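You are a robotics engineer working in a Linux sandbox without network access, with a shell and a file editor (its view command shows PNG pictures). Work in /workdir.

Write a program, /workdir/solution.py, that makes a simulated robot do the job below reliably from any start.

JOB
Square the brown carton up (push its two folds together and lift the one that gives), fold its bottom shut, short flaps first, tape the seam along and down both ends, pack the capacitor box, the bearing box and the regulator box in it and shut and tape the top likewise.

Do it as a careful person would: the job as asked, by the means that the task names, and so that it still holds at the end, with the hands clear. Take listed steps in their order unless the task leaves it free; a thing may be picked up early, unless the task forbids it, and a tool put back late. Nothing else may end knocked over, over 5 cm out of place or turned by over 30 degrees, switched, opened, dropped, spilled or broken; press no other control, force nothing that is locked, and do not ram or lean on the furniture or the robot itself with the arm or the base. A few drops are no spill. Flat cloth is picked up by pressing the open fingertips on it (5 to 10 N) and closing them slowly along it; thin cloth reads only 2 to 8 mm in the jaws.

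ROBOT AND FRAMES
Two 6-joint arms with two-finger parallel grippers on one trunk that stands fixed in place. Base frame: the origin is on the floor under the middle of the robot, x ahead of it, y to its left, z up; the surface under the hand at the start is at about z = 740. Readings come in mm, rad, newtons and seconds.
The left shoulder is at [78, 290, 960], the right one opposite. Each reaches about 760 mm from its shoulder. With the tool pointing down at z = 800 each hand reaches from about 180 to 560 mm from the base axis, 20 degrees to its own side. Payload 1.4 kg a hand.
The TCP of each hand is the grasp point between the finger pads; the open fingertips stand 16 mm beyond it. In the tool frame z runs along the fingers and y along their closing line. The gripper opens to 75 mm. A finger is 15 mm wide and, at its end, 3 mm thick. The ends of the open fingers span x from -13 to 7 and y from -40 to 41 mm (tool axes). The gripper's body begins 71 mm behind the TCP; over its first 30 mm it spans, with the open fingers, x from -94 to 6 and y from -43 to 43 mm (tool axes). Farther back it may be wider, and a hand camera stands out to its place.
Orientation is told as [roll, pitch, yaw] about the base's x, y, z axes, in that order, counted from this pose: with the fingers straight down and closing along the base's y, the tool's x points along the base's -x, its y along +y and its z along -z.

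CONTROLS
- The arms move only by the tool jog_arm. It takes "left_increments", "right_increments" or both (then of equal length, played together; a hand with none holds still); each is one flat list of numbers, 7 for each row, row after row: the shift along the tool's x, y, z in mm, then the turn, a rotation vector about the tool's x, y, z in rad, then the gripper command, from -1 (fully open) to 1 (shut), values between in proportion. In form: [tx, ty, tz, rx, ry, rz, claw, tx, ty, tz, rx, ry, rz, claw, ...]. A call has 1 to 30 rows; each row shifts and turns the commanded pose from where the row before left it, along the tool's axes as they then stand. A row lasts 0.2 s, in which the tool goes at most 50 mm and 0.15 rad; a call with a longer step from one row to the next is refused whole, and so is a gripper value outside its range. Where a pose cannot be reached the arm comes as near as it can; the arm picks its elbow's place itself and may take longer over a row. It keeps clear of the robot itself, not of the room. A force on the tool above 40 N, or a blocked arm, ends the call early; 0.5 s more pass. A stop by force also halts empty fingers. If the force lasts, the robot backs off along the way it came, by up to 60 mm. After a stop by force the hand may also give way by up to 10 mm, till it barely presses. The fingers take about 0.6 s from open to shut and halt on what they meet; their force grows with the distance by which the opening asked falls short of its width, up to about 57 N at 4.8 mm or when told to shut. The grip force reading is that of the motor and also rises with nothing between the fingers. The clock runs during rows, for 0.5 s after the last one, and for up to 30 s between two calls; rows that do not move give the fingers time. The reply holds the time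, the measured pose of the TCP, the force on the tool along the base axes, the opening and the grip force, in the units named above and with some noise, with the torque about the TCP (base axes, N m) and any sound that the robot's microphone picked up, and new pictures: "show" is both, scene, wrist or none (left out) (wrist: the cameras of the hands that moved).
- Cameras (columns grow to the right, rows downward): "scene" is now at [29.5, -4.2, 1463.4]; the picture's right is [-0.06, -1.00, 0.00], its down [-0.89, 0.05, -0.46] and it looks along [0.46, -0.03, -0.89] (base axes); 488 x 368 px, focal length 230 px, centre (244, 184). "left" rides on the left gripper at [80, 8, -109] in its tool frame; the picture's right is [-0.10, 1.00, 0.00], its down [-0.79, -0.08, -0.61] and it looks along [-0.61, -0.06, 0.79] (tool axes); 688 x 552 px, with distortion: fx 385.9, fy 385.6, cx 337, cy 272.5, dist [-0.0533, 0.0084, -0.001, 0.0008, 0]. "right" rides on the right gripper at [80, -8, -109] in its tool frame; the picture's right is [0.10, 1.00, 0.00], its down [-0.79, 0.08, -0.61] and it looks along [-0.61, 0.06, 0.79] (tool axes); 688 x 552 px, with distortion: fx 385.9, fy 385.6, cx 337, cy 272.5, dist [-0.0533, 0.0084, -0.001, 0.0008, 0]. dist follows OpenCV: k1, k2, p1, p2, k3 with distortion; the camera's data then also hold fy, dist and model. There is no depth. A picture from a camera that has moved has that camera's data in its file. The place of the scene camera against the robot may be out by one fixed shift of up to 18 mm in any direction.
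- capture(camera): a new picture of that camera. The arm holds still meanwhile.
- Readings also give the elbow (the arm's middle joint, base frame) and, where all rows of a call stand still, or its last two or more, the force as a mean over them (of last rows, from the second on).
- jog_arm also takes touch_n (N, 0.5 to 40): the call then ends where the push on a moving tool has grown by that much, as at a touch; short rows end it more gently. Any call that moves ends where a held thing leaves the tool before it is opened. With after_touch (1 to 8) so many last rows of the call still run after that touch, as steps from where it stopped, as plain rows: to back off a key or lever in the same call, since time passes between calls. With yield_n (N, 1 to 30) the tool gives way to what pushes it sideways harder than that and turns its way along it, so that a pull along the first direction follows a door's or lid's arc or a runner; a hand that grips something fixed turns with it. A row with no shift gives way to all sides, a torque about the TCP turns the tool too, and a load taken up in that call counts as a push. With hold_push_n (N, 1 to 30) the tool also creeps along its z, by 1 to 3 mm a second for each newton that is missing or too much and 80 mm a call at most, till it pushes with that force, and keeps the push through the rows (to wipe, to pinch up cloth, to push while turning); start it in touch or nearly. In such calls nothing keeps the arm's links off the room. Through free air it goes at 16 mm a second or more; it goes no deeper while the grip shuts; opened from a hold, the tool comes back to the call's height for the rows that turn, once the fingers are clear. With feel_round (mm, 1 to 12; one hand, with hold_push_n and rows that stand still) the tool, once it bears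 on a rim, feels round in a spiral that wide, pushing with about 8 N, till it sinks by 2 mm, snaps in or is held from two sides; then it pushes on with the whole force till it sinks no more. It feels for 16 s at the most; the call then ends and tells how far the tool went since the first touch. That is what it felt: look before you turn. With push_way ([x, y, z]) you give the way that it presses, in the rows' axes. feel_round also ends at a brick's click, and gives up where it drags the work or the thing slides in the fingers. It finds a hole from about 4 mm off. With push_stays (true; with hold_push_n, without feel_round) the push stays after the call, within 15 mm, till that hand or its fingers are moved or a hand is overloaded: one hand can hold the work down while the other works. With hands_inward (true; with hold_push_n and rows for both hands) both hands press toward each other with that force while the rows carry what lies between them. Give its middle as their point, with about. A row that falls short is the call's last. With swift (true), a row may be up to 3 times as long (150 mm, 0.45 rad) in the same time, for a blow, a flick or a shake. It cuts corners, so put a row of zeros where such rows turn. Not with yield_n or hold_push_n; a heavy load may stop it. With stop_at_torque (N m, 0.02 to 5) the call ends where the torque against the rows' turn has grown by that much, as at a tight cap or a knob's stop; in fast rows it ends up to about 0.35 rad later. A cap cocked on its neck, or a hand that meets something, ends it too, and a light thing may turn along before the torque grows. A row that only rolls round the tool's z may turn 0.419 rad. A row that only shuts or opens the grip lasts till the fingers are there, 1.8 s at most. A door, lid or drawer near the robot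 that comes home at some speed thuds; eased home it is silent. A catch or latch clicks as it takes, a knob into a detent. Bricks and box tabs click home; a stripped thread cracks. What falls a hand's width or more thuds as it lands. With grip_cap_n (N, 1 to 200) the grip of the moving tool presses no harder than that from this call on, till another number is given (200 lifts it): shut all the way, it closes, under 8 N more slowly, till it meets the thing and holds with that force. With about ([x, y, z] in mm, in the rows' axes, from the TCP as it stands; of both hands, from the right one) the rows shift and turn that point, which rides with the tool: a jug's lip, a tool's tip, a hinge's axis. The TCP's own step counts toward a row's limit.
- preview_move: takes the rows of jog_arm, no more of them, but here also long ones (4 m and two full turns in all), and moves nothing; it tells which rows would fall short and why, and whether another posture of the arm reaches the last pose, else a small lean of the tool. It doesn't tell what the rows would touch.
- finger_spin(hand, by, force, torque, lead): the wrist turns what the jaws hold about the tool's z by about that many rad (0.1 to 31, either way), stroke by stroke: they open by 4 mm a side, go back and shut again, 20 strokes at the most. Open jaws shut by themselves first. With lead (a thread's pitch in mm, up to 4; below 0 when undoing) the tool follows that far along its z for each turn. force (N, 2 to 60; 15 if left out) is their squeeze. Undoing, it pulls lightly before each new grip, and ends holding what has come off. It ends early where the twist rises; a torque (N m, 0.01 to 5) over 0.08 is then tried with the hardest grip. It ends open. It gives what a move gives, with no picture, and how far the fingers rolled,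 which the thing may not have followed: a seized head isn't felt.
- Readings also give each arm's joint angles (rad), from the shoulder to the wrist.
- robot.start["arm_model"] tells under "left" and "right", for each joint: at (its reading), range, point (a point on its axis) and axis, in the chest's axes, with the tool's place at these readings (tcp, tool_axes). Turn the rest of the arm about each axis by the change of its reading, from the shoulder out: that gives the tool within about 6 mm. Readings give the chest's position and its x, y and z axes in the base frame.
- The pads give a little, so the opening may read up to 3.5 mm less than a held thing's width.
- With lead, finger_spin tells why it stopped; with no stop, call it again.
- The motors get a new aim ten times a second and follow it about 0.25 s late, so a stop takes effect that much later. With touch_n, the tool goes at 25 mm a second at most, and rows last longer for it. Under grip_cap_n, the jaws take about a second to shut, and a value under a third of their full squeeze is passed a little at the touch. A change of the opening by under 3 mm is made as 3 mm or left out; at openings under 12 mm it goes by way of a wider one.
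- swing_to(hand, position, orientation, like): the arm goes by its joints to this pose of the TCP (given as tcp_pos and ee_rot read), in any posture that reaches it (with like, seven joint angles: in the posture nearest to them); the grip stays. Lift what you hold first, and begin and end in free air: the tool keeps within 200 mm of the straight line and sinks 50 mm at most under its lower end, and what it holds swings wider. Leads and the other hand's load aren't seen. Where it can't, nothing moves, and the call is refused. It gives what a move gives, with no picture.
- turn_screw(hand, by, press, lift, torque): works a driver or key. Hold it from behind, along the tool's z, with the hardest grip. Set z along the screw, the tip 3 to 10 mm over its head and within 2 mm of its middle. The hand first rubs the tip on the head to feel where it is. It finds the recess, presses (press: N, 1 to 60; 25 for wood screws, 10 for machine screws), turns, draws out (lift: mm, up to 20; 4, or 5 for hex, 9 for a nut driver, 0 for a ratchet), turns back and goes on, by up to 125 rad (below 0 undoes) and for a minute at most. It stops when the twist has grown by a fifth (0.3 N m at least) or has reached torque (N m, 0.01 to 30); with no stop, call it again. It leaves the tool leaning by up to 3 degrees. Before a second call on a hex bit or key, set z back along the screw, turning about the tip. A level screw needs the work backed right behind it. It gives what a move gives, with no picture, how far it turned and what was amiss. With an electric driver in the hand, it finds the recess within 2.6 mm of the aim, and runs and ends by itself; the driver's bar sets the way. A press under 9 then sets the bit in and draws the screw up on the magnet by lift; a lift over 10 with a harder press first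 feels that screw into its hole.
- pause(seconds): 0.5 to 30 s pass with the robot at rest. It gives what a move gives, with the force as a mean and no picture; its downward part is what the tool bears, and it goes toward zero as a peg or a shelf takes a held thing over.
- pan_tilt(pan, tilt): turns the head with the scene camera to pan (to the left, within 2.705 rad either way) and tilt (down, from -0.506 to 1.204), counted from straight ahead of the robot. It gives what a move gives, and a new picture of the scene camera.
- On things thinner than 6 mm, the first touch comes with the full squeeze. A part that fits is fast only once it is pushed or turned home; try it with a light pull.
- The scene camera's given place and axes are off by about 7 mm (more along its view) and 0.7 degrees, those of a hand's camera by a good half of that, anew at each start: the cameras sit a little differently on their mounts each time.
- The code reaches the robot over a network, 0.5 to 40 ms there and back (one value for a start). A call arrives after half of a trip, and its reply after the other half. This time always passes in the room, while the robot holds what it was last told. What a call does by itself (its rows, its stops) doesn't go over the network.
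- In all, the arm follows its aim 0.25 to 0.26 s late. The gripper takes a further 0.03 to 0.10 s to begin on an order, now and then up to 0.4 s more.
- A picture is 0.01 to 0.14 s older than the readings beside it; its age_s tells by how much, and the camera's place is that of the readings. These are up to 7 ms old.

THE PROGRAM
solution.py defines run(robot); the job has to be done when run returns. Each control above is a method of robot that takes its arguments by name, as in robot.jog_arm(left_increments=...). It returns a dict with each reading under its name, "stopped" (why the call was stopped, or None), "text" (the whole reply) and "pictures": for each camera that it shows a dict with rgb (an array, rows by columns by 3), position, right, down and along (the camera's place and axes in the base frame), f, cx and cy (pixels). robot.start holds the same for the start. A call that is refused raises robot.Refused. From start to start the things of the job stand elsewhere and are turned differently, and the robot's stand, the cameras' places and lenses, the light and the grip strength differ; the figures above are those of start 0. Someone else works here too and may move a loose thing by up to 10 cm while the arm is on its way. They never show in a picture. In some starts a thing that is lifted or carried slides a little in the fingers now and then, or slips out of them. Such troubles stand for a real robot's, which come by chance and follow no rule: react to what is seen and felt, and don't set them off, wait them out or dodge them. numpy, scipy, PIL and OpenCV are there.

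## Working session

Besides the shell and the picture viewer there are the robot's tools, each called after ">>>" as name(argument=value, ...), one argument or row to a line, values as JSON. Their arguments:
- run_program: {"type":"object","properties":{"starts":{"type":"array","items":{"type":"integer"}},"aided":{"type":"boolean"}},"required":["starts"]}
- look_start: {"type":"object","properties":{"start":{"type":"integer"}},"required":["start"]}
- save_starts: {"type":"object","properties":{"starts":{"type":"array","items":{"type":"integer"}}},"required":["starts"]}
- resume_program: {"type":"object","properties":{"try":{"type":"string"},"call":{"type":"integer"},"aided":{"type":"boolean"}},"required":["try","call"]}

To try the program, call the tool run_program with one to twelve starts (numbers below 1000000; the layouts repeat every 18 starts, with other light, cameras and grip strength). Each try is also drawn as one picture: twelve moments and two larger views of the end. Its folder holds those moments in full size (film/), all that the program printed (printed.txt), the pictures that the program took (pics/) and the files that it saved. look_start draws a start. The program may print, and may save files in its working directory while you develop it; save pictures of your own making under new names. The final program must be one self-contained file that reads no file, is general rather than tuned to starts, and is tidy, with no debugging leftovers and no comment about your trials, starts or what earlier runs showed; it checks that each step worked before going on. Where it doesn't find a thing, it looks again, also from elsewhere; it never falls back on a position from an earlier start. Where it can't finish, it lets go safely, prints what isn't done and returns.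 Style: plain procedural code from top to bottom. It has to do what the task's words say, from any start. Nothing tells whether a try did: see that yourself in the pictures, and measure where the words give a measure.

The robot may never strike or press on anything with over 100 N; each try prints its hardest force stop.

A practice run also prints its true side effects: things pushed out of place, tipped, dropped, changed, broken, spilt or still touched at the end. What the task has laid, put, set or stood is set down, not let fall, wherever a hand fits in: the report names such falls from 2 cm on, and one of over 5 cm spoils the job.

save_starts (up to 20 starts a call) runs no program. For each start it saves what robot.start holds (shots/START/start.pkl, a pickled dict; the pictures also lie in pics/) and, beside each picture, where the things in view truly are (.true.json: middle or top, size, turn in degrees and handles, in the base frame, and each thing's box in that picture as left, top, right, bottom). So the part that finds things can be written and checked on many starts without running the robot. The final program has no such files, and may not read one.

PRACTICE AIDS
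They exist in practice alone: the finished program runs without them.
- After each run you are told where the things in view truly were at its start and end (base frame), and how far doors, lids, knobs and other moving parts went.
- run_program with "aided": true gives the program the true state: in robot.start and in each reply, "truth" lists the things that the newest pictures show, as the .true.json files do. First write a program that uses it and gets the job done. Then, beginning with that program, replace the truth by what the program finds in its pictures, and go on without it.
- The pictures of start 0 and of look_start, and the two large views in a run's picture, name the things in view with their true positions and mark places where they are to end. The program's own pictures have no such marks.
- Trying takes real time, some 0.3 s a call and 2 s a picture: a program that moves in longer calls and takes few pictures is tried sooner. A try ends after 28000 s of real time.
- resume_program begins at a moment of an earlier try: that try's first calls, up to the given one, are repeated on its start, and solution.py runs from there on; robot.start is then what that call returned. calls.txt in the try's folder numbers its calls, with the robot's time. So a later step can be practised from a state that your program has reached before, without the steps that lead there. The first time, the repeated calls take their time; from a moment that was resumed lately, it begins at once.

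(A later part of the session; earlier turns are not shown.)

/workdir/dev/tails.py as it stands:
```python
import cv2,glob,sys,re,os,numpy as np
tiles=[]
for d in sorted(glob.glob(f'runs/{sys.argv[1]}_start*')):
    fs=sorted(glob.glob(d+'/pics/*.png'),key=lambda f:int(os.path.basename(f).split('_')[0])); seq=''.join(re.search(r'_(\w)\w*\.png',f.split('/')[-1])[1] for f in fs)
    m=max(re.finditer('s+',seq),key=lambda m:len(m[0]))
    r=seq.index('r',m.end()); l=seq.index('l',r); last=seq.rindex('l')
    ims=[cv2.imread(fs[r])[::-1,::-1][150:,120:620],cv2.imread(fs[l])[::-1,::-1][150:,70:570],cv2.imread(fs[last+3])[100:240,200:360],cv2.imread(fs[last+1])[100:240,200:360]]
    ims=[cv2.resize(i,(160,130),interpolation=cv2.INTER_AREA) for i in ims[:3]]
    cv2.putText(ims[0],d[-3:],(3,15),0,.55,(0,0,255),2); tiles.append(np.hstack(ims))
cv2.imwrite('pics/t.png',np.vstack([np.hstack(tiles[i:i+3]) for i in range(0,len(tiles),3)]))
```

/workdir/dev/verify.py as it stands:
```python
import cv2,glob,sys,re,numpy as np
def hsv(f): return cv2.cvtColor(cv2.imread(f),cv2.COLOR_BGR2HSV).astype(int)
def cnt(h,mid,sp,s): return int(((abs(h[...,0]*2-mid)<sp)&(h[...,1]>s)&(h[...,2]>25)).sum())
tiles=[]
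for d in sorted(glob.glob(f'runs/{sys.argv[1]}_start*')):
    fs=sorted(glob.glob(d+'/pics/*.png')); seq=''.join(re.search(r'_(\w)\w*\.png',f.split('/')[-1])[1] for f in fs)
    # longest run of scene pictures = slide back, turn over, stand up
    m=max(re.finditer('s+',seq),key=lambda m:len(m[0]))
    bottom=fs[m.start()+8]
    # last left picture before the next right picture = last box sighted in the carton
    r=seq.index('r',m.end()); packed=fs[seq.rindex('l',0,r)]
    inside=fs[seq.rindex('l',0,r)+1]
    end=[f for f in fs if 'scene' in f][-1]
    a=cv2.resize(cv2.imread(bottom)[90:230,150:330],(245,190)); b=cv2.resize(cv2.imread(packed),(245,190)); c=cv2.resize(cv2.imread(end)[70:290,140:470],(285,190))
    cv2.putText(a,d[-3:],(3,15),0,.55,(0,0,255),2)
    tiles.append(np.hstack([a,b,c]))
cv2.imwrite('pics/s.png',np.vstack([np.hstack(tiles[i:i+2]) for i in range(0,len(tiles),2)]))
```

>>> run_program(
  starts=[274,275,276,277,278,279,280,281,282,283,284,289],
)

```text
start 274: the program ran to its end; ended at 888 s after 592 calls; force stops 0; side effects: none; picture: runs/164_start274/film.png
truly, at the start (base frame, mm): brown carton middle [440.0, -175.0, 742.0], turned -90.0 degrees; capacitor box middle [302.0, -25.0, 758.0], turned -4.0 degrees; brown carton inside top [395.0, -175.0, 818.0], turned -90.0 degrees; bearing box middle [430.0, 42.0, 754.0], turned 141.0 degrees; regulator box middle [361.0, 126.0, 762.0], turned -96.0 degrees; brown carton back bottom flap middle [351.0, -325.0, 751.0], turned to 0.0 degrees (shut 90.0, open 0.0); brown carton front bottom flap middle [351.0, -175.0, 742.0], turned to 0.0 degrees (shut 90.0, open 0.0); brown carton left bottom flap middle [355.0, -140.0, 748.0], turned to 0.0 degrees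 (shut 90.0, open 0.0); brown carton back wall middle [440.0, -325.0, 751.0], turned to 178.0 degrees (shut 90.0, open 0.0); brown carton left wall middle [440.0, -140.0, 748.0], turned to 2.0 degrees (shut 90.0, open 0.0); brown carton back top flap middle [529.0, -325.0, 751.0], turned to 0.0 degrees (shut 90.0, open 0.0); brown carton front top flap middle [529.0, -175.0, 742.0], turned to 0.0 degrees (shut 90.0, open 0.0); brown carton left top flap middle [525.0, -140.0, 748.0], turned to 0.0 degrees (shut 90.0, open 0.0)
truly, at the end (base frame, mm): brown carton middle [511.0, -63.0, 792.0], turned -88.0 degrees; red tape gun middle [457.0, -614.0, 769.0], turned 13.0 degrees; brown carton left wall middle [430.0, 43.0, 792.0], turned to 87.4 degrees (shut 90.0, open 0.0); brown carton left top flap middle [433.0, 5.0, 839.0], turned to 90.7 degrees (shut 90.0, open 0.0)
truly, parts that move: brown carton back bottom flap turns from 90 (shut) to 0 (open) degrees: 0 at the start, -5.4 to 90.4 on the way, 90.1 at the end; brown carton front bottom flap turns from 90 (shut) to 0 (open) degrees: 0 at the start, -5.5 to 90.3 on the way, 90.1 at the end; brown carton left bottom flap turns from 90 (shut) to 0 (open) degrees: 0 at the start, 0 to 172 on the way, 89.8 at the end; brown carton back wall turns from 90 (shut) to 0 (open) degrees: 178 at the start, 45 to 178 on the way, 92.6 at the end; brown carton left wall turns from 90 (shut) to 0 (open) degrees: 2 at the start, 2 to 135 on the way, 87.4 at the end; brown carton back top flap turns from 90 (shut) to 0 (open) degrees: 0 at the start, -5 to 90.1 on the way, 90 at the end; brown carton front top flap turns from 90 (shut) to 0 (open) degrees: 0 at the start, -5.5 to 90.4 on the way, 90.3 at the end; brown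 carton left top flap turns from 90 (shut) to 0 (open) degrees: 0 at the start, -1.5 to 172 on the way, 90.7 at the end
The carton is packed, shut and taped.

start 275: the program ran to its end; ended at 953 s after 634 calls; force stops 0; side effects: none; picture: runs/164_start275/film.png
truly, at the start (base frame, mm): brown carton middle [459.0, -12.0, 742.0], turned -102.0 degrees; capacitor box middle [323.0, 314.0, 758.0], turned -18.0 degrees; brown carton inside top [415.0, -3.0, 818.0], turned -102.0 degrees; bearing box middle [310.0, 151.0, 754.0], turned 96.0 degrees; regulator box middle [514.0, 247.0, 762.0], turned 131.0 degrees; brown carton back bottom flap middle [342.0, -141.0, 751.0], turned to 0.0 degrees (shut 90.0, open 0.0); brown carton front bottom flap middle [372.0, 5.0, 742.0], turned to 0.0 degrees (shut 90.0, open 0.0); brown carton left bottom flap middle [383.0, 39.0, 748.0], turned to 0.0 degrees (shut 90.0, open 0.0); brown carton back wall middle [429.0, -159.0, 751.0], turned to 178.0 degrees (shut 90.0, open 0.0); brown carton left wall middle [466.0, 22.0, 748.0], turned to 2.0 degrees (shut 90.0, open 0.0); brown carton back top flap middle [516.0, -177.0, 751.0], turned to 0.0 degrees (shut 90.0, open 0.0); brown carton front top flap middle [546.0, -30.0, 742.0], turned to 0.0 degrees (shut 90.0, open 0.0); brown carton left top flap middle [549.0, 5.0, 748.0], turned to 0.0 degrees (shut 90.0, open 0.0)
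truly, at the end (base frame, mm): brown carton middle [515.0, -61.0, 792.0], turned -87.0 degrees; red tape gun middle [522.0, -466.0, 769.0], turned 9.0 degrees; brown carton left wall middle [432.0, 43.0, 792.0], turned to 87.4 degrees (shut 90.0, open 0.0); brown carton left top flap middle [436.0, 5.0, 838.0], turned to 91.1 degrees (shut 90.0, open 0.0); brown carton right wall middle [445.0, -181.0, 792.0], turned to 87.4 degrees (shut 90.0, open 0.0)
truly, parts that move: brown carton back bottom flap turns from 90 (shut) to 0 (open) degrees: 0 at the start, -6.5 to 90.5 on the way, 90 at the end; brown carton front bottom flap turns from 90 (shut) to 0 (open) degrees: 0 at the start, -5.1 to 90.4 on the way, 90.1 at the end; brown carton left bottom flap turns from 90 (shut) to 0 (open) degrees: 0 at the start, 0 to 172 on the way, 89.8 at the end; brown carton back wall turns from 90 (shut) to 0 (open) degrees: 178 at the start, 45.7 to 178 on the way, 92.6 at the end; brown carton left wall turns from 90 (shut) to 0 (open) degrees: 2 at the start, 2 to 134.3 on the way, 87.4 at the end; brown carton back top flap turns from 90 (shut) to 0 (open) degrees: 0 at the start, -3.1 to 90.4 on the way, 90.3 at the end; brown carton front top flap turns from 90 (shut) to 0 (open) degrees: 0 at the start, -6.2 to 90.4 on the way, 90.3 at the end; brown carton left top flap turns from 90 (shut) to 0 (open) degrees: 0 at the start, 0 to 172 on the way, 91.1 at the end
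The carton is packed, shut and taped.

start 276: the program ran to its end; ended at 890 s after 611 calls; force stops 0; side effects: none; picture: runs/164_start276/film.png
truly, at the start (base frame, mm): brown carton middle [375.0, -150.0, 742.0], turned -81.0 degrees; capacitor box middle [348.0, 160.0, 758.0], turned -73.0 degrees; brown carton inside top [331.0, -157.0, 818.0], turned -81.0 degrees; bearing box middle [414.0, 45.0, 754.0], turned 22.0 degrees; regulator box middle [502.0, 148.0, 762.0], turned 177.0 degrees; brown carton back bottom flap middle [311.0, -312.0, 751.0], turned to 0.0 degrees (shut 90.0, open 0.0); brown carton front bottom flap middle [287.0, -164.0, 742.0], turned to 0.0 degrees (shut 90.0, open 0.0); brown carton back wall middle [399.0, -298.0, 751.0], turned to 178.0 degrees (shut 90.0, open 0.0); brown carton left bottom flap middle [285.0, -129.0, 748.0], turned to 0.0 degrees (shut 90.0, open 0.0); brown carton left wall middle [369.0, -115.0, 748.0], turned to 2.0 degrees (shut 90.0, open 0.0); brown carton back top flap middle [487.0, -283.0, 751.0], turned to 0.0 degrees (shut 90.0, open 0.0); brown carton front top flap middle [463.0, -135.0, 742.0], turned to 0.0 degrees (shut 90.0, open 0.0); brown carton left top flap middle [453.0, -101.0, 748.0], turned to 0.0 degrees (shut 90.0, open 0.0); carton leaflet middle [707.0, -111.0, 873.0], turned -91.0 degrees
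truly, at the end (base frame, mm): brown carton middle [511.0, -66.0, 792.0], turned -87.0 degrees; brown carton left wall middle [429.0, 39.0, 792.0], turned to 87.4 degrees (shut 90.0, open 0.0); red tape gun middle [547.0, -605.0, 769.0], turned 17.0 degrees; brown carton left top flap middle [432.0, 2.0, 836.0], turned to 94.7 degrees (shut 90.0, open 0.0)
truly, parts that move: brown carton back bottom flap turns from 90 (shut) to 0 (open) degrees: 0 at the start, -5.7 to 90.4 on the way, 90.1 at the end; brown carton front bottom flap turns from 90 (shut) to 0 (open) degrees: 0 at the start, -10.5 to 90.4 on the way, 90.2 at the end; brown carton back wall turns from 90 (shut) to 0 (open) degrees: 178 at the start, 45 to 178 on the way, 92.6 at the end; brown carton left bottom flap turns from 90 (shut) to 0 (open) degrees: 0 at the start, 0 to 172 on the way, 91.7 at the end; brown carton left wall turns from 90 (shut) to 0 (open) degrees: 2 at the start, 2 to 135 on the way, 87.4 at the end; brown carton back top flap turns from 90 (shut) to 0 (open) degrees: 0 at the start, -5.7 to 90.4 on the way, 90.4 at the end; brown carton front top flap turns from 90 (shut) to 0 (open) degrees: 0 at the start, -5.7 to 90.4 on the way, 90.4 at the end; brown carton left top flap turns from 90 (shut) to 0 (open) degrees: 0 at the start, 0 to 172 on the way, 94.7 at the end
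The carton is packed, shut and taped.

start 277: the program ran to its end; ended at 1009 s after 676 calls; force stops 0; side effects: none; picture: runs/164_start277/film.png
truly, at the start (base frame, mm): brown carton middle [340.0, -215.0, 742.0], turned -99.0 degrees; capacitor box middle [398.0, 137.0, 758.0], turned -139.0 degrees; brown carton inside top [296.0, -208.0, 818.0], turned -99.0 degrees; bearing box middle [274.0, 27.0, 754.0], turned -77.0 degrees; regulator box middle [506.0, 126.0, 762.0], turned 81.0 degrees; brown carton left wall middle [346.0, -180.0, 748.0], turned to 2.0 degrees (shut 90.0, open 0.0); brown carton front bottom flap middle [253.0, -200.0, 742.0], turned to 0.0 degrees (shut 90.0, open 0.0); brown carton left bottom flap middle [262.0, -166.0, 748.0], turned to 0.0 degrees (shut 90.0, open 0.0); brown carton back wall middle [316.0, -363.0, 751.0], turned to 178.0 degrees (shut 90.0, open 0.0); brown carton back bottom flap middle [228.0, -348.0, 751.0], turned to 0.0 degrees (shut 90.0, open 0.0); brown carton front top flap middle [428.0, -229.0, 742.0], turned to 0.0 degrees (shut 90.0, open 0.0); brown carton left top flap middle [430.0, -194.0, 748.0], turned to 0.0 degrees (shut 90.0, open 0.0); brown carton back top flap middle [404.0, -377.0, 751.0], turned to 0.0 degrees (shut 90.0, open 0.0); red tape gun middle [354.0, -616.0, 769.0], turned 10.0 degrees; carton leaflet middle [719.0, -250.0, 873.0], turned -90.0 degrees
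truly, at the end (base frame, mm): brown carton middle [507.0, -64.0, 792.0], turned -87.0 degrees; red tape gun middle [358.0, -620.0, 769.0], turned 7.0 degrees; brown carton left wall middle [425.0, 40.0, 792.0], turned to 87.4 degrees (shut 90.0, open 0.0); brown carton left top flap middle [428.0, 2.0, 838.0], turned to 91.2 degrees (shut 90.0, open 0.0)
truly, parts that move: brown carton left wall turns from 90 (shut) to 0 (open) degrees: 2 at the start, 2 to 134.4 on the way, 87.4 at the end; brown carton front bottom flap turns from 90 (shut) to 0 (open) degrees: 0 at the start, -4.3 to 90.4 on the way, 90.1 at the end; brown carton left bottom flap turns from 90 (shut) to 0 (open) degrees: 0 at the start, 0 to 172 on the way, 89.8 at the end; brown carton back wall turns from 90 (shut) to 0 (open) degrees: 178 at the start, 45.6 to 178 on the way, 92.6 at the end; brown carton back bottom flap turns from 90 (shut) to 0 (open) degrees: 0 at the start, -5.6 to 90.5 on the way, 90.2 at the end; brown carton front top flap turns from 90 (shut) to 0 (open) degrees: 0 at the start, -6.5 to 90.4 on the way, 90.3 at the end; brown carton left top flap turns from 90 (shut) to 0 (open) degrees: 0 at the start, -0.6 to 172 on the way, 91.2 at the end; brown carton back top flap turns from 90 (shut) to 0 (open) degrees: 0 at the start, -3.7 to 90.4 on the way, 90.4 at the end
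The carton is packed, shut and taped.

start 278: the program ran to its end; ended at 919 s after 606 calls; force stops 0; side effects: none; picture: runs/164_start278/film.png
truly, at the start (base frame, mm): brown carton middle [539.0, -193.0, 742.0], turned -103.0 degrees; capacitor box middle [351.0, -29.0, 758.0], turned 142.0 degrees; brown carton inside top [496.0, -183.0, 818.0], turned -103.0 degrees; bearing box middle [372.0, 69.0, 754.0], turned 58.0 degrees; regulator box middle [542.0, 102.0, 762.0], turned -100.0 degrees; brown carton back bottom flap middle [418.0, -319.0, 751.0], turned to 0.0 degrees (shut 90.0, open 0.0); brown carton front bottom flap middle [453.0, -173.0, 742.0], turned to 0.0 degrees (shut 90.0, open 0.0); brown carton left bottom flap middle [464.0, -140.0, 748.0], turned to 0.0 degrees (shut 90.0, open 0.0); brown carton back wall middle [505.0, -339.0, 751.0], turned to 178.0 degrees (shut 90.0, open 0.0); brown carton left wall middle [547.0, -159.0, 748.0], turned to 2.0 degrees (shut 90.0, open 0.0); brown carton back top flap middle [591.0, -360.0, 751.0], turned to 0.0 degrees (shut 90.0, open 0.0); brown carton front top flap middle [626.0, -214.0, 742.0], turned to 0.0 degrees (shut 90.0, open 0.0); brown carton left top flap middle [630.0, -179.0, 748.0], turned to 0.0 degrees (shut 90.0, open 0.0)
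truly, at the end (base frame, mm): brown carton left wall middle [442.0, 34.0, 792.0], turned to 88.0 degrees (shut 90.0, open 0.0)
truly, parts that move: brown carton back bottom flap turns from 90 (shut) to 0 (open) degrees: 0 at the start, -2.1 to 90.3 on the way, 90 at the end; brown carton front bottom flap turns from 90 (shut) to 0 (open) degrees: 0 at the start, -9.3 to 90.3 on the way, 90 at the end; brown carton left bottom flap turns from 90 (shut) to 0 (open) degrees: 0 at the start, 0 to 172 on the way, 89.8 at the end; brown carton back wall turns from 90 (shut) to 0 (open) degrees: 178 at the start, 45 to 178 on the way, 92 at the end; brown carton left wall turns from 90 (shut) to 0 (open) degrees: 2 at the start, 2 to 135 on the way, 88 at the end; brown carton back top flap turns from 90 (shut) to 0 (open) degrees: 0 at the start, -9.2 to 90.4 on the way, 90.3 at the end; brown carton front top flap turns from 90 (shut) to 0 (open) degrees: 0 at the start, -1.2 to 90.3 on the way, 90.3 at the end; brown carton left top flap turns from 90 (shut) to 0 (open) degrees: 0 at the start, -4.5 to 172 on the way, 92.1 at the end
The carton is packed, shut and taped.

start 279: the program ran to its end; ended at 871 s after 592 calls; force stops 0; side effects: none; picture: runs/164_start279/film.png
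truly, at the start (base frame, mm): brown carton middle [476.0, -199.0, 742.0], turned -76.0 degrees; capacitor box middle [268.0, -6.0, 758.0], turned -163.0 degrees; brown carton inside top [433.0, -210.0, 818.0], turned -76.0 degrees; bearing box middle [277.0, -84.0, 754.0], turned -130.0 degrees; regulator box middle [531.0, 12.0, 762.0], turned -88.0 degrees; brown carton left bottom flap middle [385.0, -186.0, 748.0], turned to 0.0 degrees (shut 90.0, open 0.0); brown carton front bottom flap middle [390.0, -221.0, 742.0], turned to 0.0 degrees (shut 90.0, open 0.0); brown carton left wall middle [467.0, -165.0, 748.0], turned to 2.0 degrees (shut 90.0, open 0.0); brown carton back bottom flap middle [428.0, -366.0, 751.0], turned to 0.0 degrees (shut 90.0, open 0.0); brown carton back wall middle [514.0, -344.0, 751.0], turned to 178.0 degrees (shut 90.0, open 0.0); brown carton left top flap middle [550.0, -144.0, 748.0], turned to 0.0 degrees (shut 90.0, open 0.0); brown carton front top flap middle [562.0, -177.0, 742.0], turned to 0.0 degrees (shut 90.0, open 0.0); brown carton back top flap middle [600.0, -322.0, 751.0], turned to 0.0 degrees (shut 90.0, open 0.0); carton leaflet middle [740.0, -175.0, 873.0], turned -82.0 degrees
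truly, at the end (base frame, mm): brown carton middle [512.0, -67.0, 792.0], turned -90.0 degrees; red tape gun middle [363.0, -659.0, 769.0], turned 15.0 degrees; brown carton left wall middle [436.0, 42.0, 792.0], turned to 87.4 degrees (shut 90.0, open 0.0); brown carton left top flap middle [437.0, 4.0, 839.0], turned to 90.5 degrees (shut 90.0, open 0.0)
truly, parts that move: brown carton left bottom flap turns from 90 (shut) to 0 (open) degrees: 0 at the start, 0 to 172 on the way, 92 at the end; brown carton front bottom flap turns from 90 (shut) to 0 (open) degrees: 0 at the start, -7.2 to 90.4 on the way, 90.2 at the end; brown carton left wall turns from 90 (shut) to 0 (open) degrees: 2 at the start, 2 to 135 on the way, 87.4 at the end; brown carton back bottom flap turns from 90 (shut) to 0 (open) degrees: 0 at the start, -9.2 to 90.3 on the way, 90.1 at the end; brown carton back wall turns from 90 (shut) to 0 (open) degrees: 178 at the start, 45 to 178 on the way, 92.6 at the end; brown carton left top flap turns from 90 (shut) to 0 (open) degrees: 0 at the start, -2.2 to 171.9 on the way, 90.5 at the end; brown carton front top flap turns from 90 (shut) to 0 (open) degrees: 0 at the start, -4.7 to 90.4 on the way, 90.3 at the end; brown carton back top flap turns from 90 (shut) to 0 (open) degrees: 0 at the start, -6.2 to 90.4 on the way, 90.3 at the end
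The carton is packed, shut and taped.

start 280: the program ran to its end; ended at 922 s after 606 calls; force stops 0; side effects: none; picture: runs/164_start280/film.png
truly, at the start (base frame, mm): brown carton middle [290.0, -125.0, 742.0], turned -90.0 degrees; capacitor box middle [424.0, 26.0, 758.0], turned -12.0 degrees; brown carton inside top [245.0, -125.0, 818.0], turned -90.0 degrees; bearing box middle [283.0, 155.0, 754.0], turned -90.0 degrees; regulator box middle [427.0, 170.0, 762.0], turned -36.0 degrees; brown carton left wall middle [290.0, -90.0, 748.0], turned to 2.0 degrees (shut 90.0, open 0.0); brown carton back wall middle [290.0, -275.0, 751.0], turned to 178.0 degrees (shut 90.0, open 0.0); brown carton front bottom flap middle [201.0, -125.0, 742.0], turned to 0.0 degrees (shut 90.0, open 0.0); brown carton left bottom flap middle [205.0, -90.0, 748.0], turned to 0.0 degrees (shut 90.0, open 0.0); brown carton back bottom flap middle [201.0, -275.0, 751.0], turned to 0.0 degrees (shut 90.0, open 0.0); brown carton front top flap middle [379.0, -125.0, 742.0], turned to 0.0 degrees (shut 90.0, open 0.0); brown carton left top flap middle [375.0, -90.0, 748.0], turned to 0.0 degrees (shut 90.0, open 0.0); brown carton back top flap middle [379.0, -275.0, 751.0], turned to 0.0 degrees (shut 90.0, open 0.0); carton leaflet middle [669.0, -200.0, 873.0], turned -90.0 degrees
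truly, at the end (base frame, mm): brown carton middle [509.0, -72.0, 792.0], turned -88.0 degrees; red tape gun middle [296.0, -562.0, 769.0], turned 15.0 degrees; brown carton left wall middle [429.0, 37.0, 792.0], turned to 89.4 degrees (shut 90.0, open 0.0); brown carton left top flap middle [431.0, -1.0, 839.0], turned to 90.7 degrees (shut 90.0, open 0.0)
truly, parts that move: brown carton left wall turns from 90 (shut) to 0 (open) degrees: 2 at the start, 2 to 135 on the way, 89.4 at the end; brown carton back wall turns from 90 (shut) to 0 (open) degrees: 178 at the start, 45 to 178 on the way, 90.6 at the end; brown carton front bottom flap turns from 90 (shut) to 0 (open) degrees: 0 at the start, -9.4 to 90.3 on the way, 90.1 at the end; brown carton left bottom flap turns from 90 (shut) to 0 (open) degrees: 0 at the start, 0 to 172 on the way, 89.7 at the end; brown carton back bottom flap turns from 90 (shut) to 0 (open) degrees: 0 at the start, -4.5 to 89.8 on the way, 89.8 at the end; brown carton front top flap turns from 90 (shut) to 0 (open) degrees: 0 at the start, -2.1 to 90.1 on the way, 90 at the end; brown carton left top flap turns from 90 (shut) to 0 (open) degrees: 0 at the start, 0 to 172 on the way, 90.7 at the end; brown carton back top flap turns from 90 (shut) to 0 (open) degrees: 0 at the start, -7.8 to 90.4 on the way, 90.4 at the end
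The carton is packed, shut and taped.

start 281: the program ran to its end; ended at 1044 s after 698 calls; force stops 0; side effects: none; picture: runs/164_start281/film.png
truly, at the start (base frame, mm): brown carton middle [340.0, -143.0, 742.0], turned -88.0 degrees; capacitor box middle [232.0, 101.0, 758.0], turned -39.0 degrees; brown carton inside top [296.0, -145.0, 818.0], turned -88.0 degrees; bearing box middle [504.0, 117.0, 754.0], turned 130.0 degrees; regulator box middle [437.0, 233.0, 762.0], turned -48.0 degrees; brown carton back wall middle [346.0, -293.0, 751.0], turned to 178.0 degrees (shut 90.0, open 0.0); brown carton left wall middle [339.0, -108.0, 748.0], turned to 2.0 degrees (shut 90.0, open 0.0); brown carton front bottom flap middle [251.0, -147.0, 742.0], turned to 0.0 degrees (shut 90.0, open 0.0); brown carton back bottom flap middle [258.0, -297.0, 751.0], turned to 0.0 degrees (shut 90.0, open 0.0); brown carton left bottom flap middle [254.0, -112.0, 748.0], turned to 0.0 degrees (shut 90.0, open 0.0); brown carton front top flap middle [429.0, -140.0, 742.0], turned to 0.0 degrees (shut 90.0, open 0.0); brown carton back top flap middle [435.0, -289.0, 751.0], turned to 0.0 degrees (shut 90.0, open 0.0); brown carton left top flap middle [423.0, -105.0, 748.0], turned to 0.0 degrees (shut 90.0, open 0.0); carton leaflet middle [710.0, -177.0, 873.0], turned -77.0 degrees; red tape gun middle [367.0, -548.0, 769.0], turned 3.0 degrees
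truly, at the end (base frame, mm): brown carton middle [505.0, -57.0, 792.0], turned -84.0 degrees; red tape gun middle [364.0, -562.0, 769.0], turned -3.0 degrees; brown carton left wall middle [418.0, 43.0, 792.0], turned to 87.4 degrees (shut 90.0, open 0.0); brown carton left top flap middle [423.0, 6.0, 835.0], turned to 95.5 degrees (shut 90.0, open 0.0)
truly, parts that move: brown carton back wall turns from 90 (shut) to 0 (open) degrees: 178 at the start, 45 to 178 on the way, 92.6 at the end; brown carton left wall turns from 90 (shut) to 0 (open) degrees: 2 at the start, 2 to 135 on the way, 87.4 at the end; brown carton front bottom flap turns from 90 (shut) to 0 (open) degrees: 0 at the start, -6.9 to 90.3 on the way, 90 at the end; brown carton back bottom flap turns from 90 (shut) to 0 (open) degrees: 0 at the start, -9.6 to 90.3 on the way, 90.1 at the end; brown carton left bottom flap turns from 90 (shut) to 0 (open) degrees: 0 at the start, 0 to 172 on the way, 89.7 at the end; brown carton front top flap turns from 90 (shut) to 0 (open) degrees: 0 at the start, -6.7 to 90.5 on the way, 90.4 at the end; brown carton back top flap turns from 90 (shut) to 0 (open) degrees: 0 at the start, -4.1 to 90.5 on the way, 90.4 at the end; brown carton left top flap turns from 90 (shut) to 0 (open) degrees: 0 at the start, 0 to 172 on the way, 95.5 at the end
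The carton is packed, shut and taped.

start 282: the program ran to its end; ended at 956 s after 651 calls; force stops 0; side effects: none; picture: runs/164_start282/film.png
truly, at the start (base frame, mm): brown carton middle [437.0, -228.0, 742.0], turned -83.0 degrees; capacitor box middle [405.0, -35.0, 758.0], turned -55.0 degrees; brown carton inside top [393.0, -233.0, 818.0], turned -83.0 degrees; bearing box middle [550.0, -30.0, 754.0], turned -40.0 degrees; regulator box middle [605.0, 68.0, 762.0], turned -153.0 degrees; brown carton front bottom flap middle [349.0, -239.0, 742.0], turned to 0.0 degrees (shut 90.0, open 0.0); brown carton left bottom flap middle [349.0, -203.0, 748.0], turned to 0.0 degrees (shut 90.0, open 0.0); brown carton back bottom flap middle [367.0, -387.0, 751.0], turned to 0.0 degrees (shut 90.0, open 0.0); brown carton left wall middle [433.0, -193.0, 748.0], turned to 2.0 degrees (shut 90.0, open 0.0); brown carton back wall middle [455.0, -377.0, 751.0], turned to 178.0 degrees (shut 90.0, open 0.0); brown carton front top flap middle [525.0, -217.0, 742.0], turned to 0.0 degrees (shut 90.0, open 0.0); brown carton left top flap middle [517.0, -183.0, 748.0], turned to 0.0 degrees (shut 90.0, open 0.0); brown carton back top flap middle [543.0, -366.0, 751.0], turned to 0.0 degrees (shut 90.0, open 0.0); red tape gun middle [496.0, -626.0, 769.0], turned 8.0 degrees
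truly, at the end (base frame, mm): red tape gun middle [490.0, -638.0, 769.0], turned 6.0 degrees; brown carton left wall middle [438.0, 31.0, 792.0], turned to 87.9 degrees (shut 90.0, open 0.0); brown carton right wall middle [435.0, -193.0, 792.0], turned to 87.9 degrees (shut 90.0, open 0.0)
truly, parts that move: brown carton front bottom flap turns from 90 (shut) to 0 (open) degrees: 0 at the start, -10.6 to 90.3 on the way, 90.1 at the end; brown carton left bottom flap turns from 90 (shut) to 0 (open) degrees: 0 at the start, 0 to 170.1 on the way, 89.7 at the end; brown carton back bottom flap turns from 90 (shut) to 0 (open) degrees: 0 at the start, -7 to 90.5 on the way, 90.2 at the end; brown carton left wall turns from 90 (shut) to 0 (open) degrees: 2 at the start, 2 to 132.2 on the way, 87.9 at the end; brown carton back wall turns from 90 (shut) to 0 (open) degrees: 178 at the start, 47.8 to 178 on the way, 92.1 at the end; brown carton front top flap turns from 90 (shut) to 0 (open) degrees: 0 at the start, -6.2 to 90.1 on the way, 90.1 at the end; brown carton left top flap turns from 90 (shut) to 0 (open) degrees: 0 at the start, -2 to 165.5 on the way, 91.3 at the end; brown carton back top flap turns from 90 (shut) to 0 (open) degrees: 0 at the start, -8.4 to 90.5 on the way, 90.4 at the end
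The carton is packed, shut and taped.

start 283: the program ran to its end; ended at 954 s after 623 calls; force stops 0; side effects: none; picture: runs/164_start283/film.png
truly, at the start (base frame, mm): brown carton middle [468.0, -87.0, 742.0], turned -102.0 degrees; capacitor box middle [257.0, 167.0, 758.0], turned -68.0 degrees; brown carton inside top [425.0, -78.0, 818.0], turned -102.0 degrees; bearing box middle [605.0, 115.0, 754.0], turned -73.0 degrees; regulator box middle [409.0, 190.0, 762.0], turned 120.0 degrees; brown carton front bottom flap middle [381.0, -68.0, 742.0], turned to 0.0 degrees (shut 90.0, open 0.0); brown carton left bottom flap middle [392.0, -35.0, 748.0], turned to 0.0 degrees (shut 90.0, open 0.0); brown carton back bottom flap middle [350.0, -215.0, 751.0], turned to 0.0 degrees (shut 90.0, open 0.0); brown carton left wall middle [475.0, -53.0, 748.0], turned to 2.0 degrees (shut 90.0, open 0.0); brown carton back wall middle [437.0, -234.0, 751.0], turned to 178.0 degrees (shut 90.0, open 0.0); brown carton left top flap middle [559.0, -70.0, 748.0], turned to 0.0 degrees (shut 90.0, open 0.0); brown carton front top flap middle [555.0, -105.0, 742.0], turned to 0.0 degrees (shut 90.0, open 0.0); brown carton back top flap middle [524.0, -252.0, 751.0], turned to 0.0 degrees (shut 90.0, open 0.0)
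truly, at the end (base frame, mm): brown carton middle [507.0, -65.0, 792.0], turned -87.0 degrees; red tape gun middle [414.0, -572.0, 769.0], turned 12.0 degrees; brown carton left wall middle [425.0, 40.0, 792.0], turned to 88.0 degrees (shut 90.0, open 0.0); brown carton left top flap middle [428.0, 2.0, 836.0], turned to 95.1 degrees (shut 90.0, open 0.0)
truly, parts that move: brown carton front bottom flap turns from 90 (shut) to 0 (open) degrees: 0 at the start, -5.7 to 90.5 on the way, 90.2 at the end; brown carton left bottom flap turns from 90 (shut) to 0 (open) degrees: 0 at the start, 0 to 172 on the way, 91.6 at the end; brown carton back bottom flap turns from 90 (shut) to 0 (open) degrees: 0 at the start, -5.7 to 90.4 on the way, 90.2 at the end; brown carton left wall turns from 90 (shut) to 0 (open) degrees: 2 at the start, 2 to 135 on the way, 88 at the end; brown carton back wall turns from 90 (shut) to 0 (open) degrees: 178 at the start, 45 to 178 on the way, 92 at the end; brown carton left top flap turns from 90 (shut) to 0 (open) degrees: 0 at the start, 0 to 172 on the way, 95.1 at the end; brown carton front top flap turns from 90 (shut) to 0 (open) degrees: 0 at the start, -5.8 to 90.5 on the way, 90.5 at the end; brown carton back top flap turns from 90 (shut) to 0 (open) degrees: 0 at the start, -3.3 to 90.5 on the way, 90.5 at the end
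The carton is packed, shut and taped.

start 284: the program ran to its end; ended at 996 s after 647 calls; force stops 0; side effects: none; picture: runs/164_start284/film.png
truly, at the start (base frame, mm): brown carton middle [417.0, -188.0, 742.0], turned -61.0 degrees; capacitor box middle [414.0, 105.0, 758.0], turned -90.0 degrees; brown carton inside top [378.0, -210.0, 818.0], turned -61.0 degrees; bearing box middle [513.0, 166.0, 754.0], turned 126.0 degrees; regulator box middle [618.0, -21.0, 762.0], turned -139.0 degrees; brown carton left bottom flap middle [325.0, -199.0, 748.0], turned to 0.0 degrees (shut 90.0, open 0.0); brown carton front bottom flap middle [339.0, -231.0, 742.0], turned to 0.0 degrees (shut 90.0, open 0.0); brown carton left wall middle [400.0, -158.0, 748.0], turned to 2.0 degrees (shut 90.0, open 0.0); brown carton back bottom flap middle [412.0, -362.0, 751.0], turned to 0.0 degrees (shut 90.0, open 0.0); brown carton left top flap middle [474.0, -116.0, 748.0], turned to 0.0 degrees (shut 90.0, open 0.0); brown carton back wall middle [489.0, -319.0, 751.0], turned to 178.0 degrees (shut 90.0, open 0.0); brown carton front top flap middle [495.0, -145.0, 742.0], turned to 0.0 degrees (shut 90.0, open 0.0); brown carton back top flap middle [567.0, -276.0, 751.0], turned to 0.0 degrees (shut 90.0, open 0.0)
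truly, at the end (base frame, mm): brown carton middle [508.0, -63.0, 792.0], turned -87.0 degrees; red tape gun middle [472.0, -622.0, 769.0], turned 3.0 degrees; brown carton left wall middle [425.0, 41.0, 792.0], turned to 87.4 degrees (shut 90.0, open 0.0); brown carton left top flap middle [429.0, 3.0, 836.0], turned to 94.8 degrees (shut 90.0, open 0.0)
truly, parts that move: brown carton left bottom flap turns from 90 (shut) to 0 (open) degrees: 0 at the start, 0 to 172 on the way, 89.7 at the end; brown carton front bottom flap turns from 90 (shut) to 0 (open) degrees: 0 at the start, -8.9 to 90.4 on the way, 90.1 at the end; brown carton left wall turns from 90 (shut) to 0 (open) degrees: 2 at the start, 2 to 135 on the way, 87.4 at the end; brown carton back bottom flap turns from 90 (shut) to 0 (open) degrees: 0 at the start, -5.1 to 90.4 on the way, 90.1 at the end; brown carton left top flap turns from 90 (shut) to 0 (open) degrees: 0 at the start, 0 to 172 on the way, 94.8 at the end; brown carton back wall turns from 90 (shut) to 0 (open) degrees: 178 at the start, 45 to 178 on the way, 92.6 at the end; brown carton front top flap turns from 90 (shut) to 0 (open) degrees: 0 at the start, -4.9 to 90.4 on the way, 90.4 at the end; brown carton back top flap turns from 90 (shut) to 0 (open) degrees: 0 at the start, -5.2 to 90.3 on the way, 90.3 at the end
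The carton is packed, shut and taped.

start 289: the program ran to its end; ended at 962 s after 675 calls; force stops 0; side effects: none; picture: runs/164_start289/film.png
truly, at the start (base frame, mm): brown carton middle [445.0, -152.0, 742.0], turned -88.0 degrees; capacitor box middle [353.0, 257.0, 758.0], turned 151.0 degrees; brown carton inside top [401.0, -153.0, 818.0], turned -88.0 degrees; bearing box middle [486.0, 185.0, 754.0], turned -122.0 degrees; regulator box middle [378.0, 42.0, 762.0], turned 155.0 degrees; brown carton back bottom flap middle [361.0, -304.0, 751.0], turned to 0.0 degrees (shut 90.0, open 0.0); brown carton front bottom flap middle [356.0, -155.0, 742.0], turned to 0.0 degrees (shut 90.0, open 0.0); brown carton left bottom flap middle [359.0, -119.0, 748.0], turned to 0.0 degrees (shut 90.0, open 0.0); brown carton back wall middle [450.0, -301.0, 751.0], turned to 178.0 degrees (shut 90.0, open 0.0); brown carton left wall middle [444.0, -116.0, 748.0], turned to 2.0 degrees (shut 90.0, open 0.0); brown carton back top flap middle [539.0, -298.0, 751.0], turned to 0.0 degrees (shut 90.0, open 0.0); brown carton front top flap middle [534.0, -149.0, 742.0], turned to 0.0 degrees (shut 90.0, open 0.0); brown carton left top flap middle [529.0, -114.0, 748.0], turned to 0.0 degrees (shut 90.0, open 0.0); red tape gun middle [467.0, -522.0, 769.0], turned 9.0 degrees
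truly, at the end (base frame, mm): brown carton middle [522.0, -74.0, 792.0], turned -90.0 degrees; red tape gun middle [476.0, -524.0, 769.0], turned 12.0 degrees; brown carton left wall middle [446.0, 35.0, 792.0], turned to 87.4 degrees (shut 90.0, open 0.0); brown carton right wall middle [445.0, -189.0, 792.0], turned to 87.4 degrees (shut 90.0, open 0.0)
truly, parts that move: brown carton back bottom flap turns from 90 (shut) to 0 (open) degrees: 0 at the start, -6 to 90.5 on the way, 90.1 at the end; brown carton front bottom flap turns from 90 (shut) to 0 (open) degrees: 0 at the start, -8.1 to 90.4 on the way, 90 at the end; brown carton left bottom flap turns from 90 (shut) to 0 (open) degrees: 0 at the start, 0 to 168.9 on the way, 89.7 at the end; brown carton back wall turns from 90 (shut) to 0 (open) degrees: 178 at the start, 45 to 178 on the way, 92.6 at the end; brown carton left wall turns from 90 (shut) to 0 (open) degrees: 2 at the start, 2 to 135 on the way, 87.4 at the end; brown carton back top flap turns from 90 (shut) to 0 (open) degrees: 0 at the start, -4.8 to 90.5 on the way, 90.4 at the end; brown carton front top flap turns from 90 (shut) to 0 (open) degrees: 0 at the start, -3.9 to 90.1 on the way, 90.1 at the end; brown carton left top flap turns from 90 (shut) to 0 (open) degrees: 0 at the start, 0 to 172 on the way, 91.4 at the end
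The carton is packed, shut and taped.
```

```bash
cd /workdir && cmp solution.py dev/final_164.py && echo same && python3 dev/verify.py 164 && cp pics/s.png pics/verify164.png && python3 dev/tails.py 164 && wc solution.py
```

```text
same
 1830 11306 85667 solution.py
```

View /workdir/pics/verify164.png

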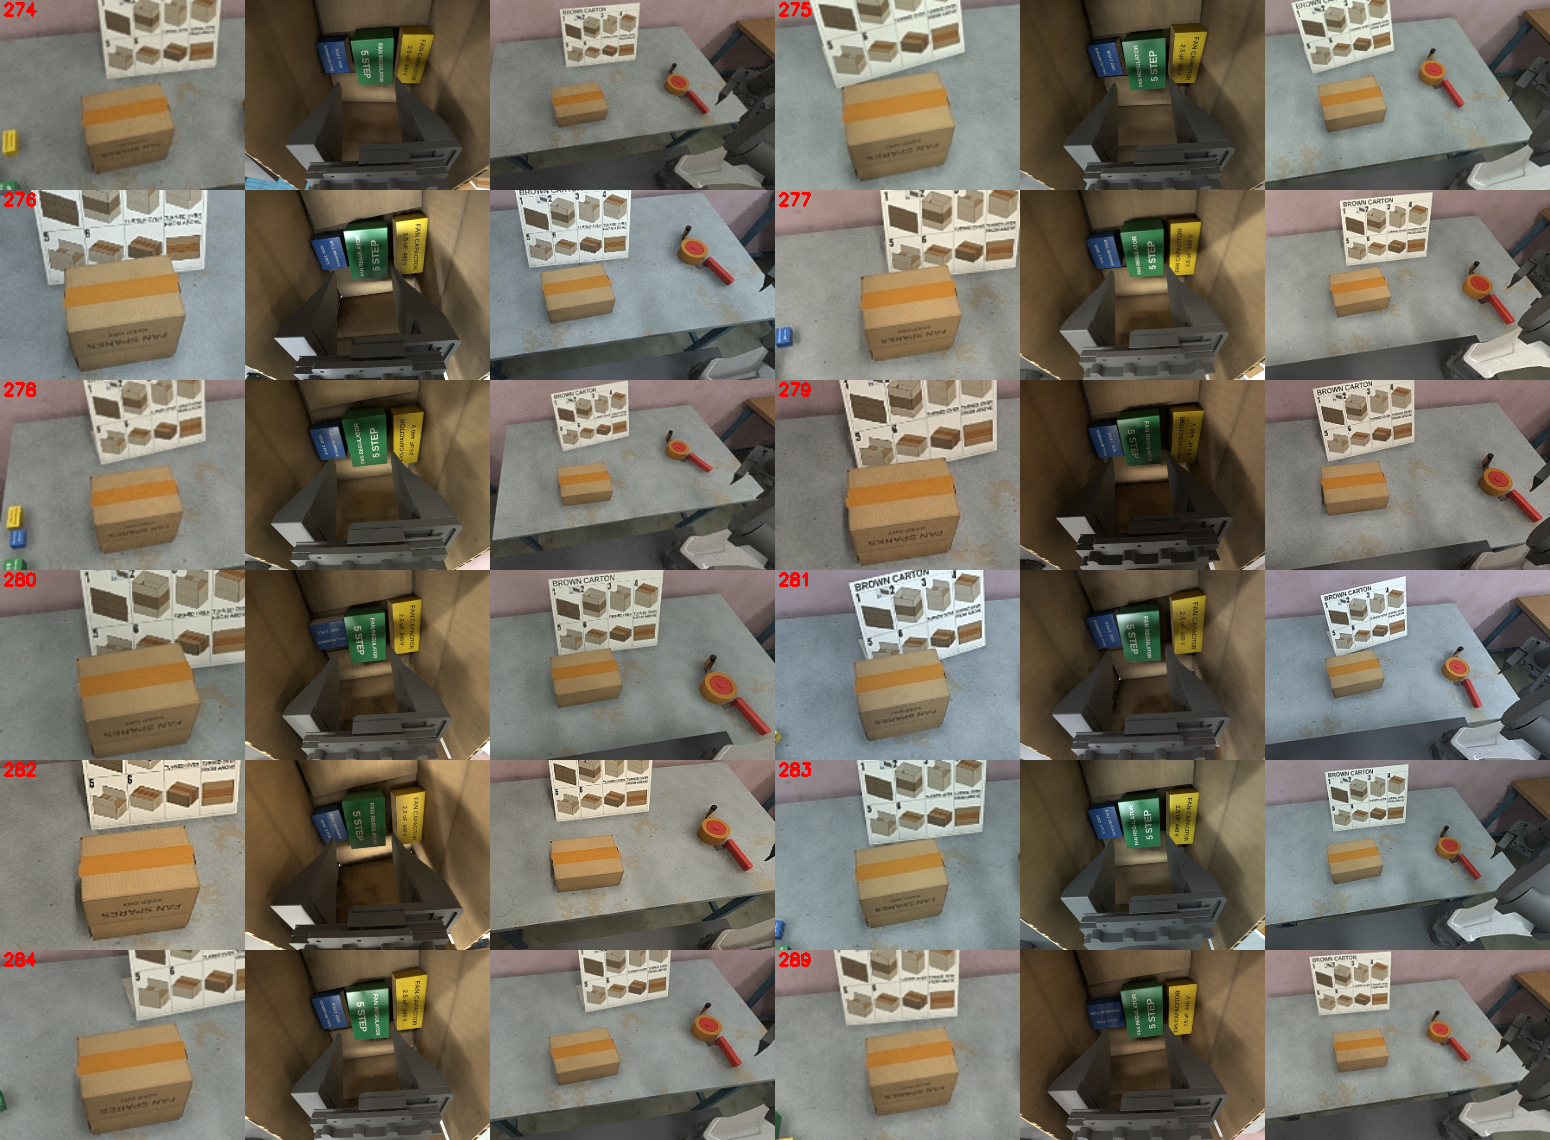

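View /workdir/pics/t.png

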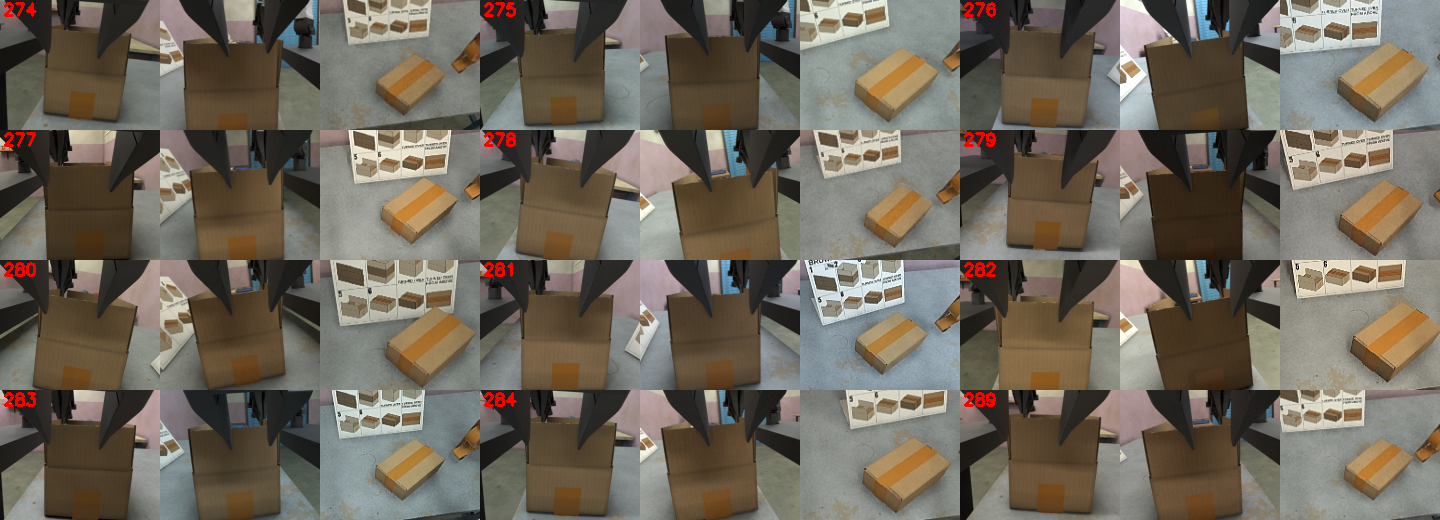

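```bash
cd /workdir && cat dev/verify.py && cat dev/tails.py && cat dev/events.py
```

```text
import cv2,glob,sys,re,numpy as np
def hsv(f): return cv2.cvtColor(cv2.imread(f),cv2.COLOR_BGR2HSV).astype(int)
def cnt(h,mid,sp,s): return int(((abs(h[...,0]*2-mid)<sp)&(h[...,1]>s)&(h[...,2]>25)).sum())
tiles=[]
for d in sorted(glob.glob(f'runs/{sys.argv[1]}_start*')):
    fs=sorted(glob.glob(d+'/pics/*.png')); seq=''.join(re.search(r'_(\w)\w*\.png',f.split('/')[-1])[1] for f in fs)
    # longest run of scene pictures = slide back, turn over, stand up
    m=max(re.finditer('s+',seq),key=lambda m:len(m[0]))
    bottom=fs[m.start()+8]
    # last left picture before the next right picture = last box sighted in the carton
    r=seq.index('r',m.end()); packed=fs[seq.rindex('l',0,r)]
    inside=fs[seq.rindex('l',0,r)+1]
    end=[f for f in fs if 'scene' in f][-1]
    a=cv2.resize(cv2.imread(bottom)[90:230,150:330],(245,190)); b=cv2.resize(cv2.imread(packed),(245,190)); c=cv2.resize(cv2.imread(end)[70:290,140:470],(285,190))
    cv2.putText(a,d[-3:],(3,15),0,.55,(0,0,255),2)
    tiles.append(np.hstack([a,b,c]))
cv2.imwrite('pics/s.png',np.vstack([np.hstack(tiles[i:i+2]) for i in range(0,len(tiles),2)]))
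import cv2,glob,sys,re,os,numpy as np
tiles=[]
for d in sorted(glob.glob(f'runs/{sys.argv[1]}_start*')):
    fs=sorted(glob.glob(d+'/pics/*.png'),key=lambda f:int(os.path.basename(f).split('_')[0])); seq=''.join(re.search(r'_(\w)\w*\.png',f.split('/')[-1])[1] for f in fs)
    m=max(re.finditer('s+',seq),key=lambda m:len(m[0]))
    r=seq.index('r',m.end()); l=seq.index('l',r); last=seq.rindex('l')
    ims=[cv2.imread(fs[r])[::-1,::-1][150:,120:620],cv2.imread(fs[l])[::-1,::-1][150:,70:570],cv2.imread(fs[last+3])[100:240,200:360],cv2.imread(fs[last+1])[100:240,200:360]]
    ims=[cv2.resize(i,(160,130),interpolation=cv2.INTER_AREA) for i in ims[:3]]
    cv2.putText(ims[0],d[-3:],(3,15),0,.55,(0,0,255),2); tiles.append(np.hstack(ims))
cv2.imwrite('pics/t.png',np.vstack([np.hstack(tiles[i:i+3]) for i in range(0,len(tiles),3)]))
import sys,glob,os,cv2,numpy as np
rows=[]
for d in sorted(glob.glob(f'runs/{sys.argv[1]}_start*')):
    calls=[l.split() for l in open(d+'/calls.txt') if l[0].isdigit()]
    fs=sorted(glob.glob(d+'/pics/*.png'),key=lambda f:int(os.path.basename(f).split('_')[0]))[3:]
    pc=[int(c[0]) for c in calls if c[-1] in('capture','pan_tilt')]
    assert len(pc)==len(fs),(d,len(pc),len(fs))
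    last=-99
    for c in calls:
        n=int(c[0])
        if c[-1]=='swing_to':
            if n-last>8:
                k=int(np.searchsorted(pc,n)); t=[]
                print(d,n,' '.join(f'{x[0]}:{x[1]}{x[-1][0]}' for x in calls[pc[k-1]-1:n]))
                for i in range(k-3,k+3):
                    if i>=len(fs): t.append(np.zeros((190,250,3),np.uint8)); continue
                    im=cv2.imread(fs[i]); im=im[60:310,90:440] if im.shape[1]==488 else im[::-1,::-1]
                    im=cv2.resize(im,(250,190),interpolation=cv2.INTER_AREA); cv2.putText(im,f'{d[-3:]} call {pc[i]}',(3,14),0,.45,(0,255,255) if i<k else (0,0,255),1); t.append(im)
                rows.append(np.hstack(t))
            last=n
cv2.imwrite('pics/s.png',np.vstack(rows))
```

```bash
cd /workdir && python3 dev/events.py 164; for d in runs/164_start*; do echo "== $d"; cat $d/printed.txt | tail -5; done; ls runs/164_start274
```

```text
runs/164_start277 434 424:625.3c 425:627.8j 426:628.7j 427:629.5j 428:633.5j 429:634.3j 430:635.2j 431:636.2j 432:637.0j 433:637.9j 434:638.6s
runs/164_start281 233 223:347.3c 224:349.1j 225:349.8j 226:351.0j 227:353.2j 228:354.1j 229:355.0j 230:355.9j 231:357.1j 232:360.2j 233:361.0s
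runs/164_start281 548 541:792.4c 542:793.8j 543:794.9j 544:797.0j 545:801.2j 546:802.5j 547:803.4j 548:804.2s
== runs/164_start274
The carton is packed, shut and taped.
== runs/164_start275
The carton is packed, shut and taped.
== runs/164_start276
The carton is packed, shut and taped.
== runs/164_start277
The carton is packed, shut and taped.
== runs/164_start278
The carton is packed, shut and taped.
== runs/164_start279
The carton is packed, shut and taped.
== runs/164_start280
The carton is packed, shut and taped.
== runs/164_start281
The carton is packed, shut and taped.
== runs/164_start282
The carton is packed, shut and taped.
== runs/164_start283
The carton is packed, shut and taped.
== runs/164_start284
The carton is packed, shut and taped.
== runs/164_start289
The carton is packed, shut and taped.
calls.txt
film
film.png
pics
printed.txt
solution.py
```

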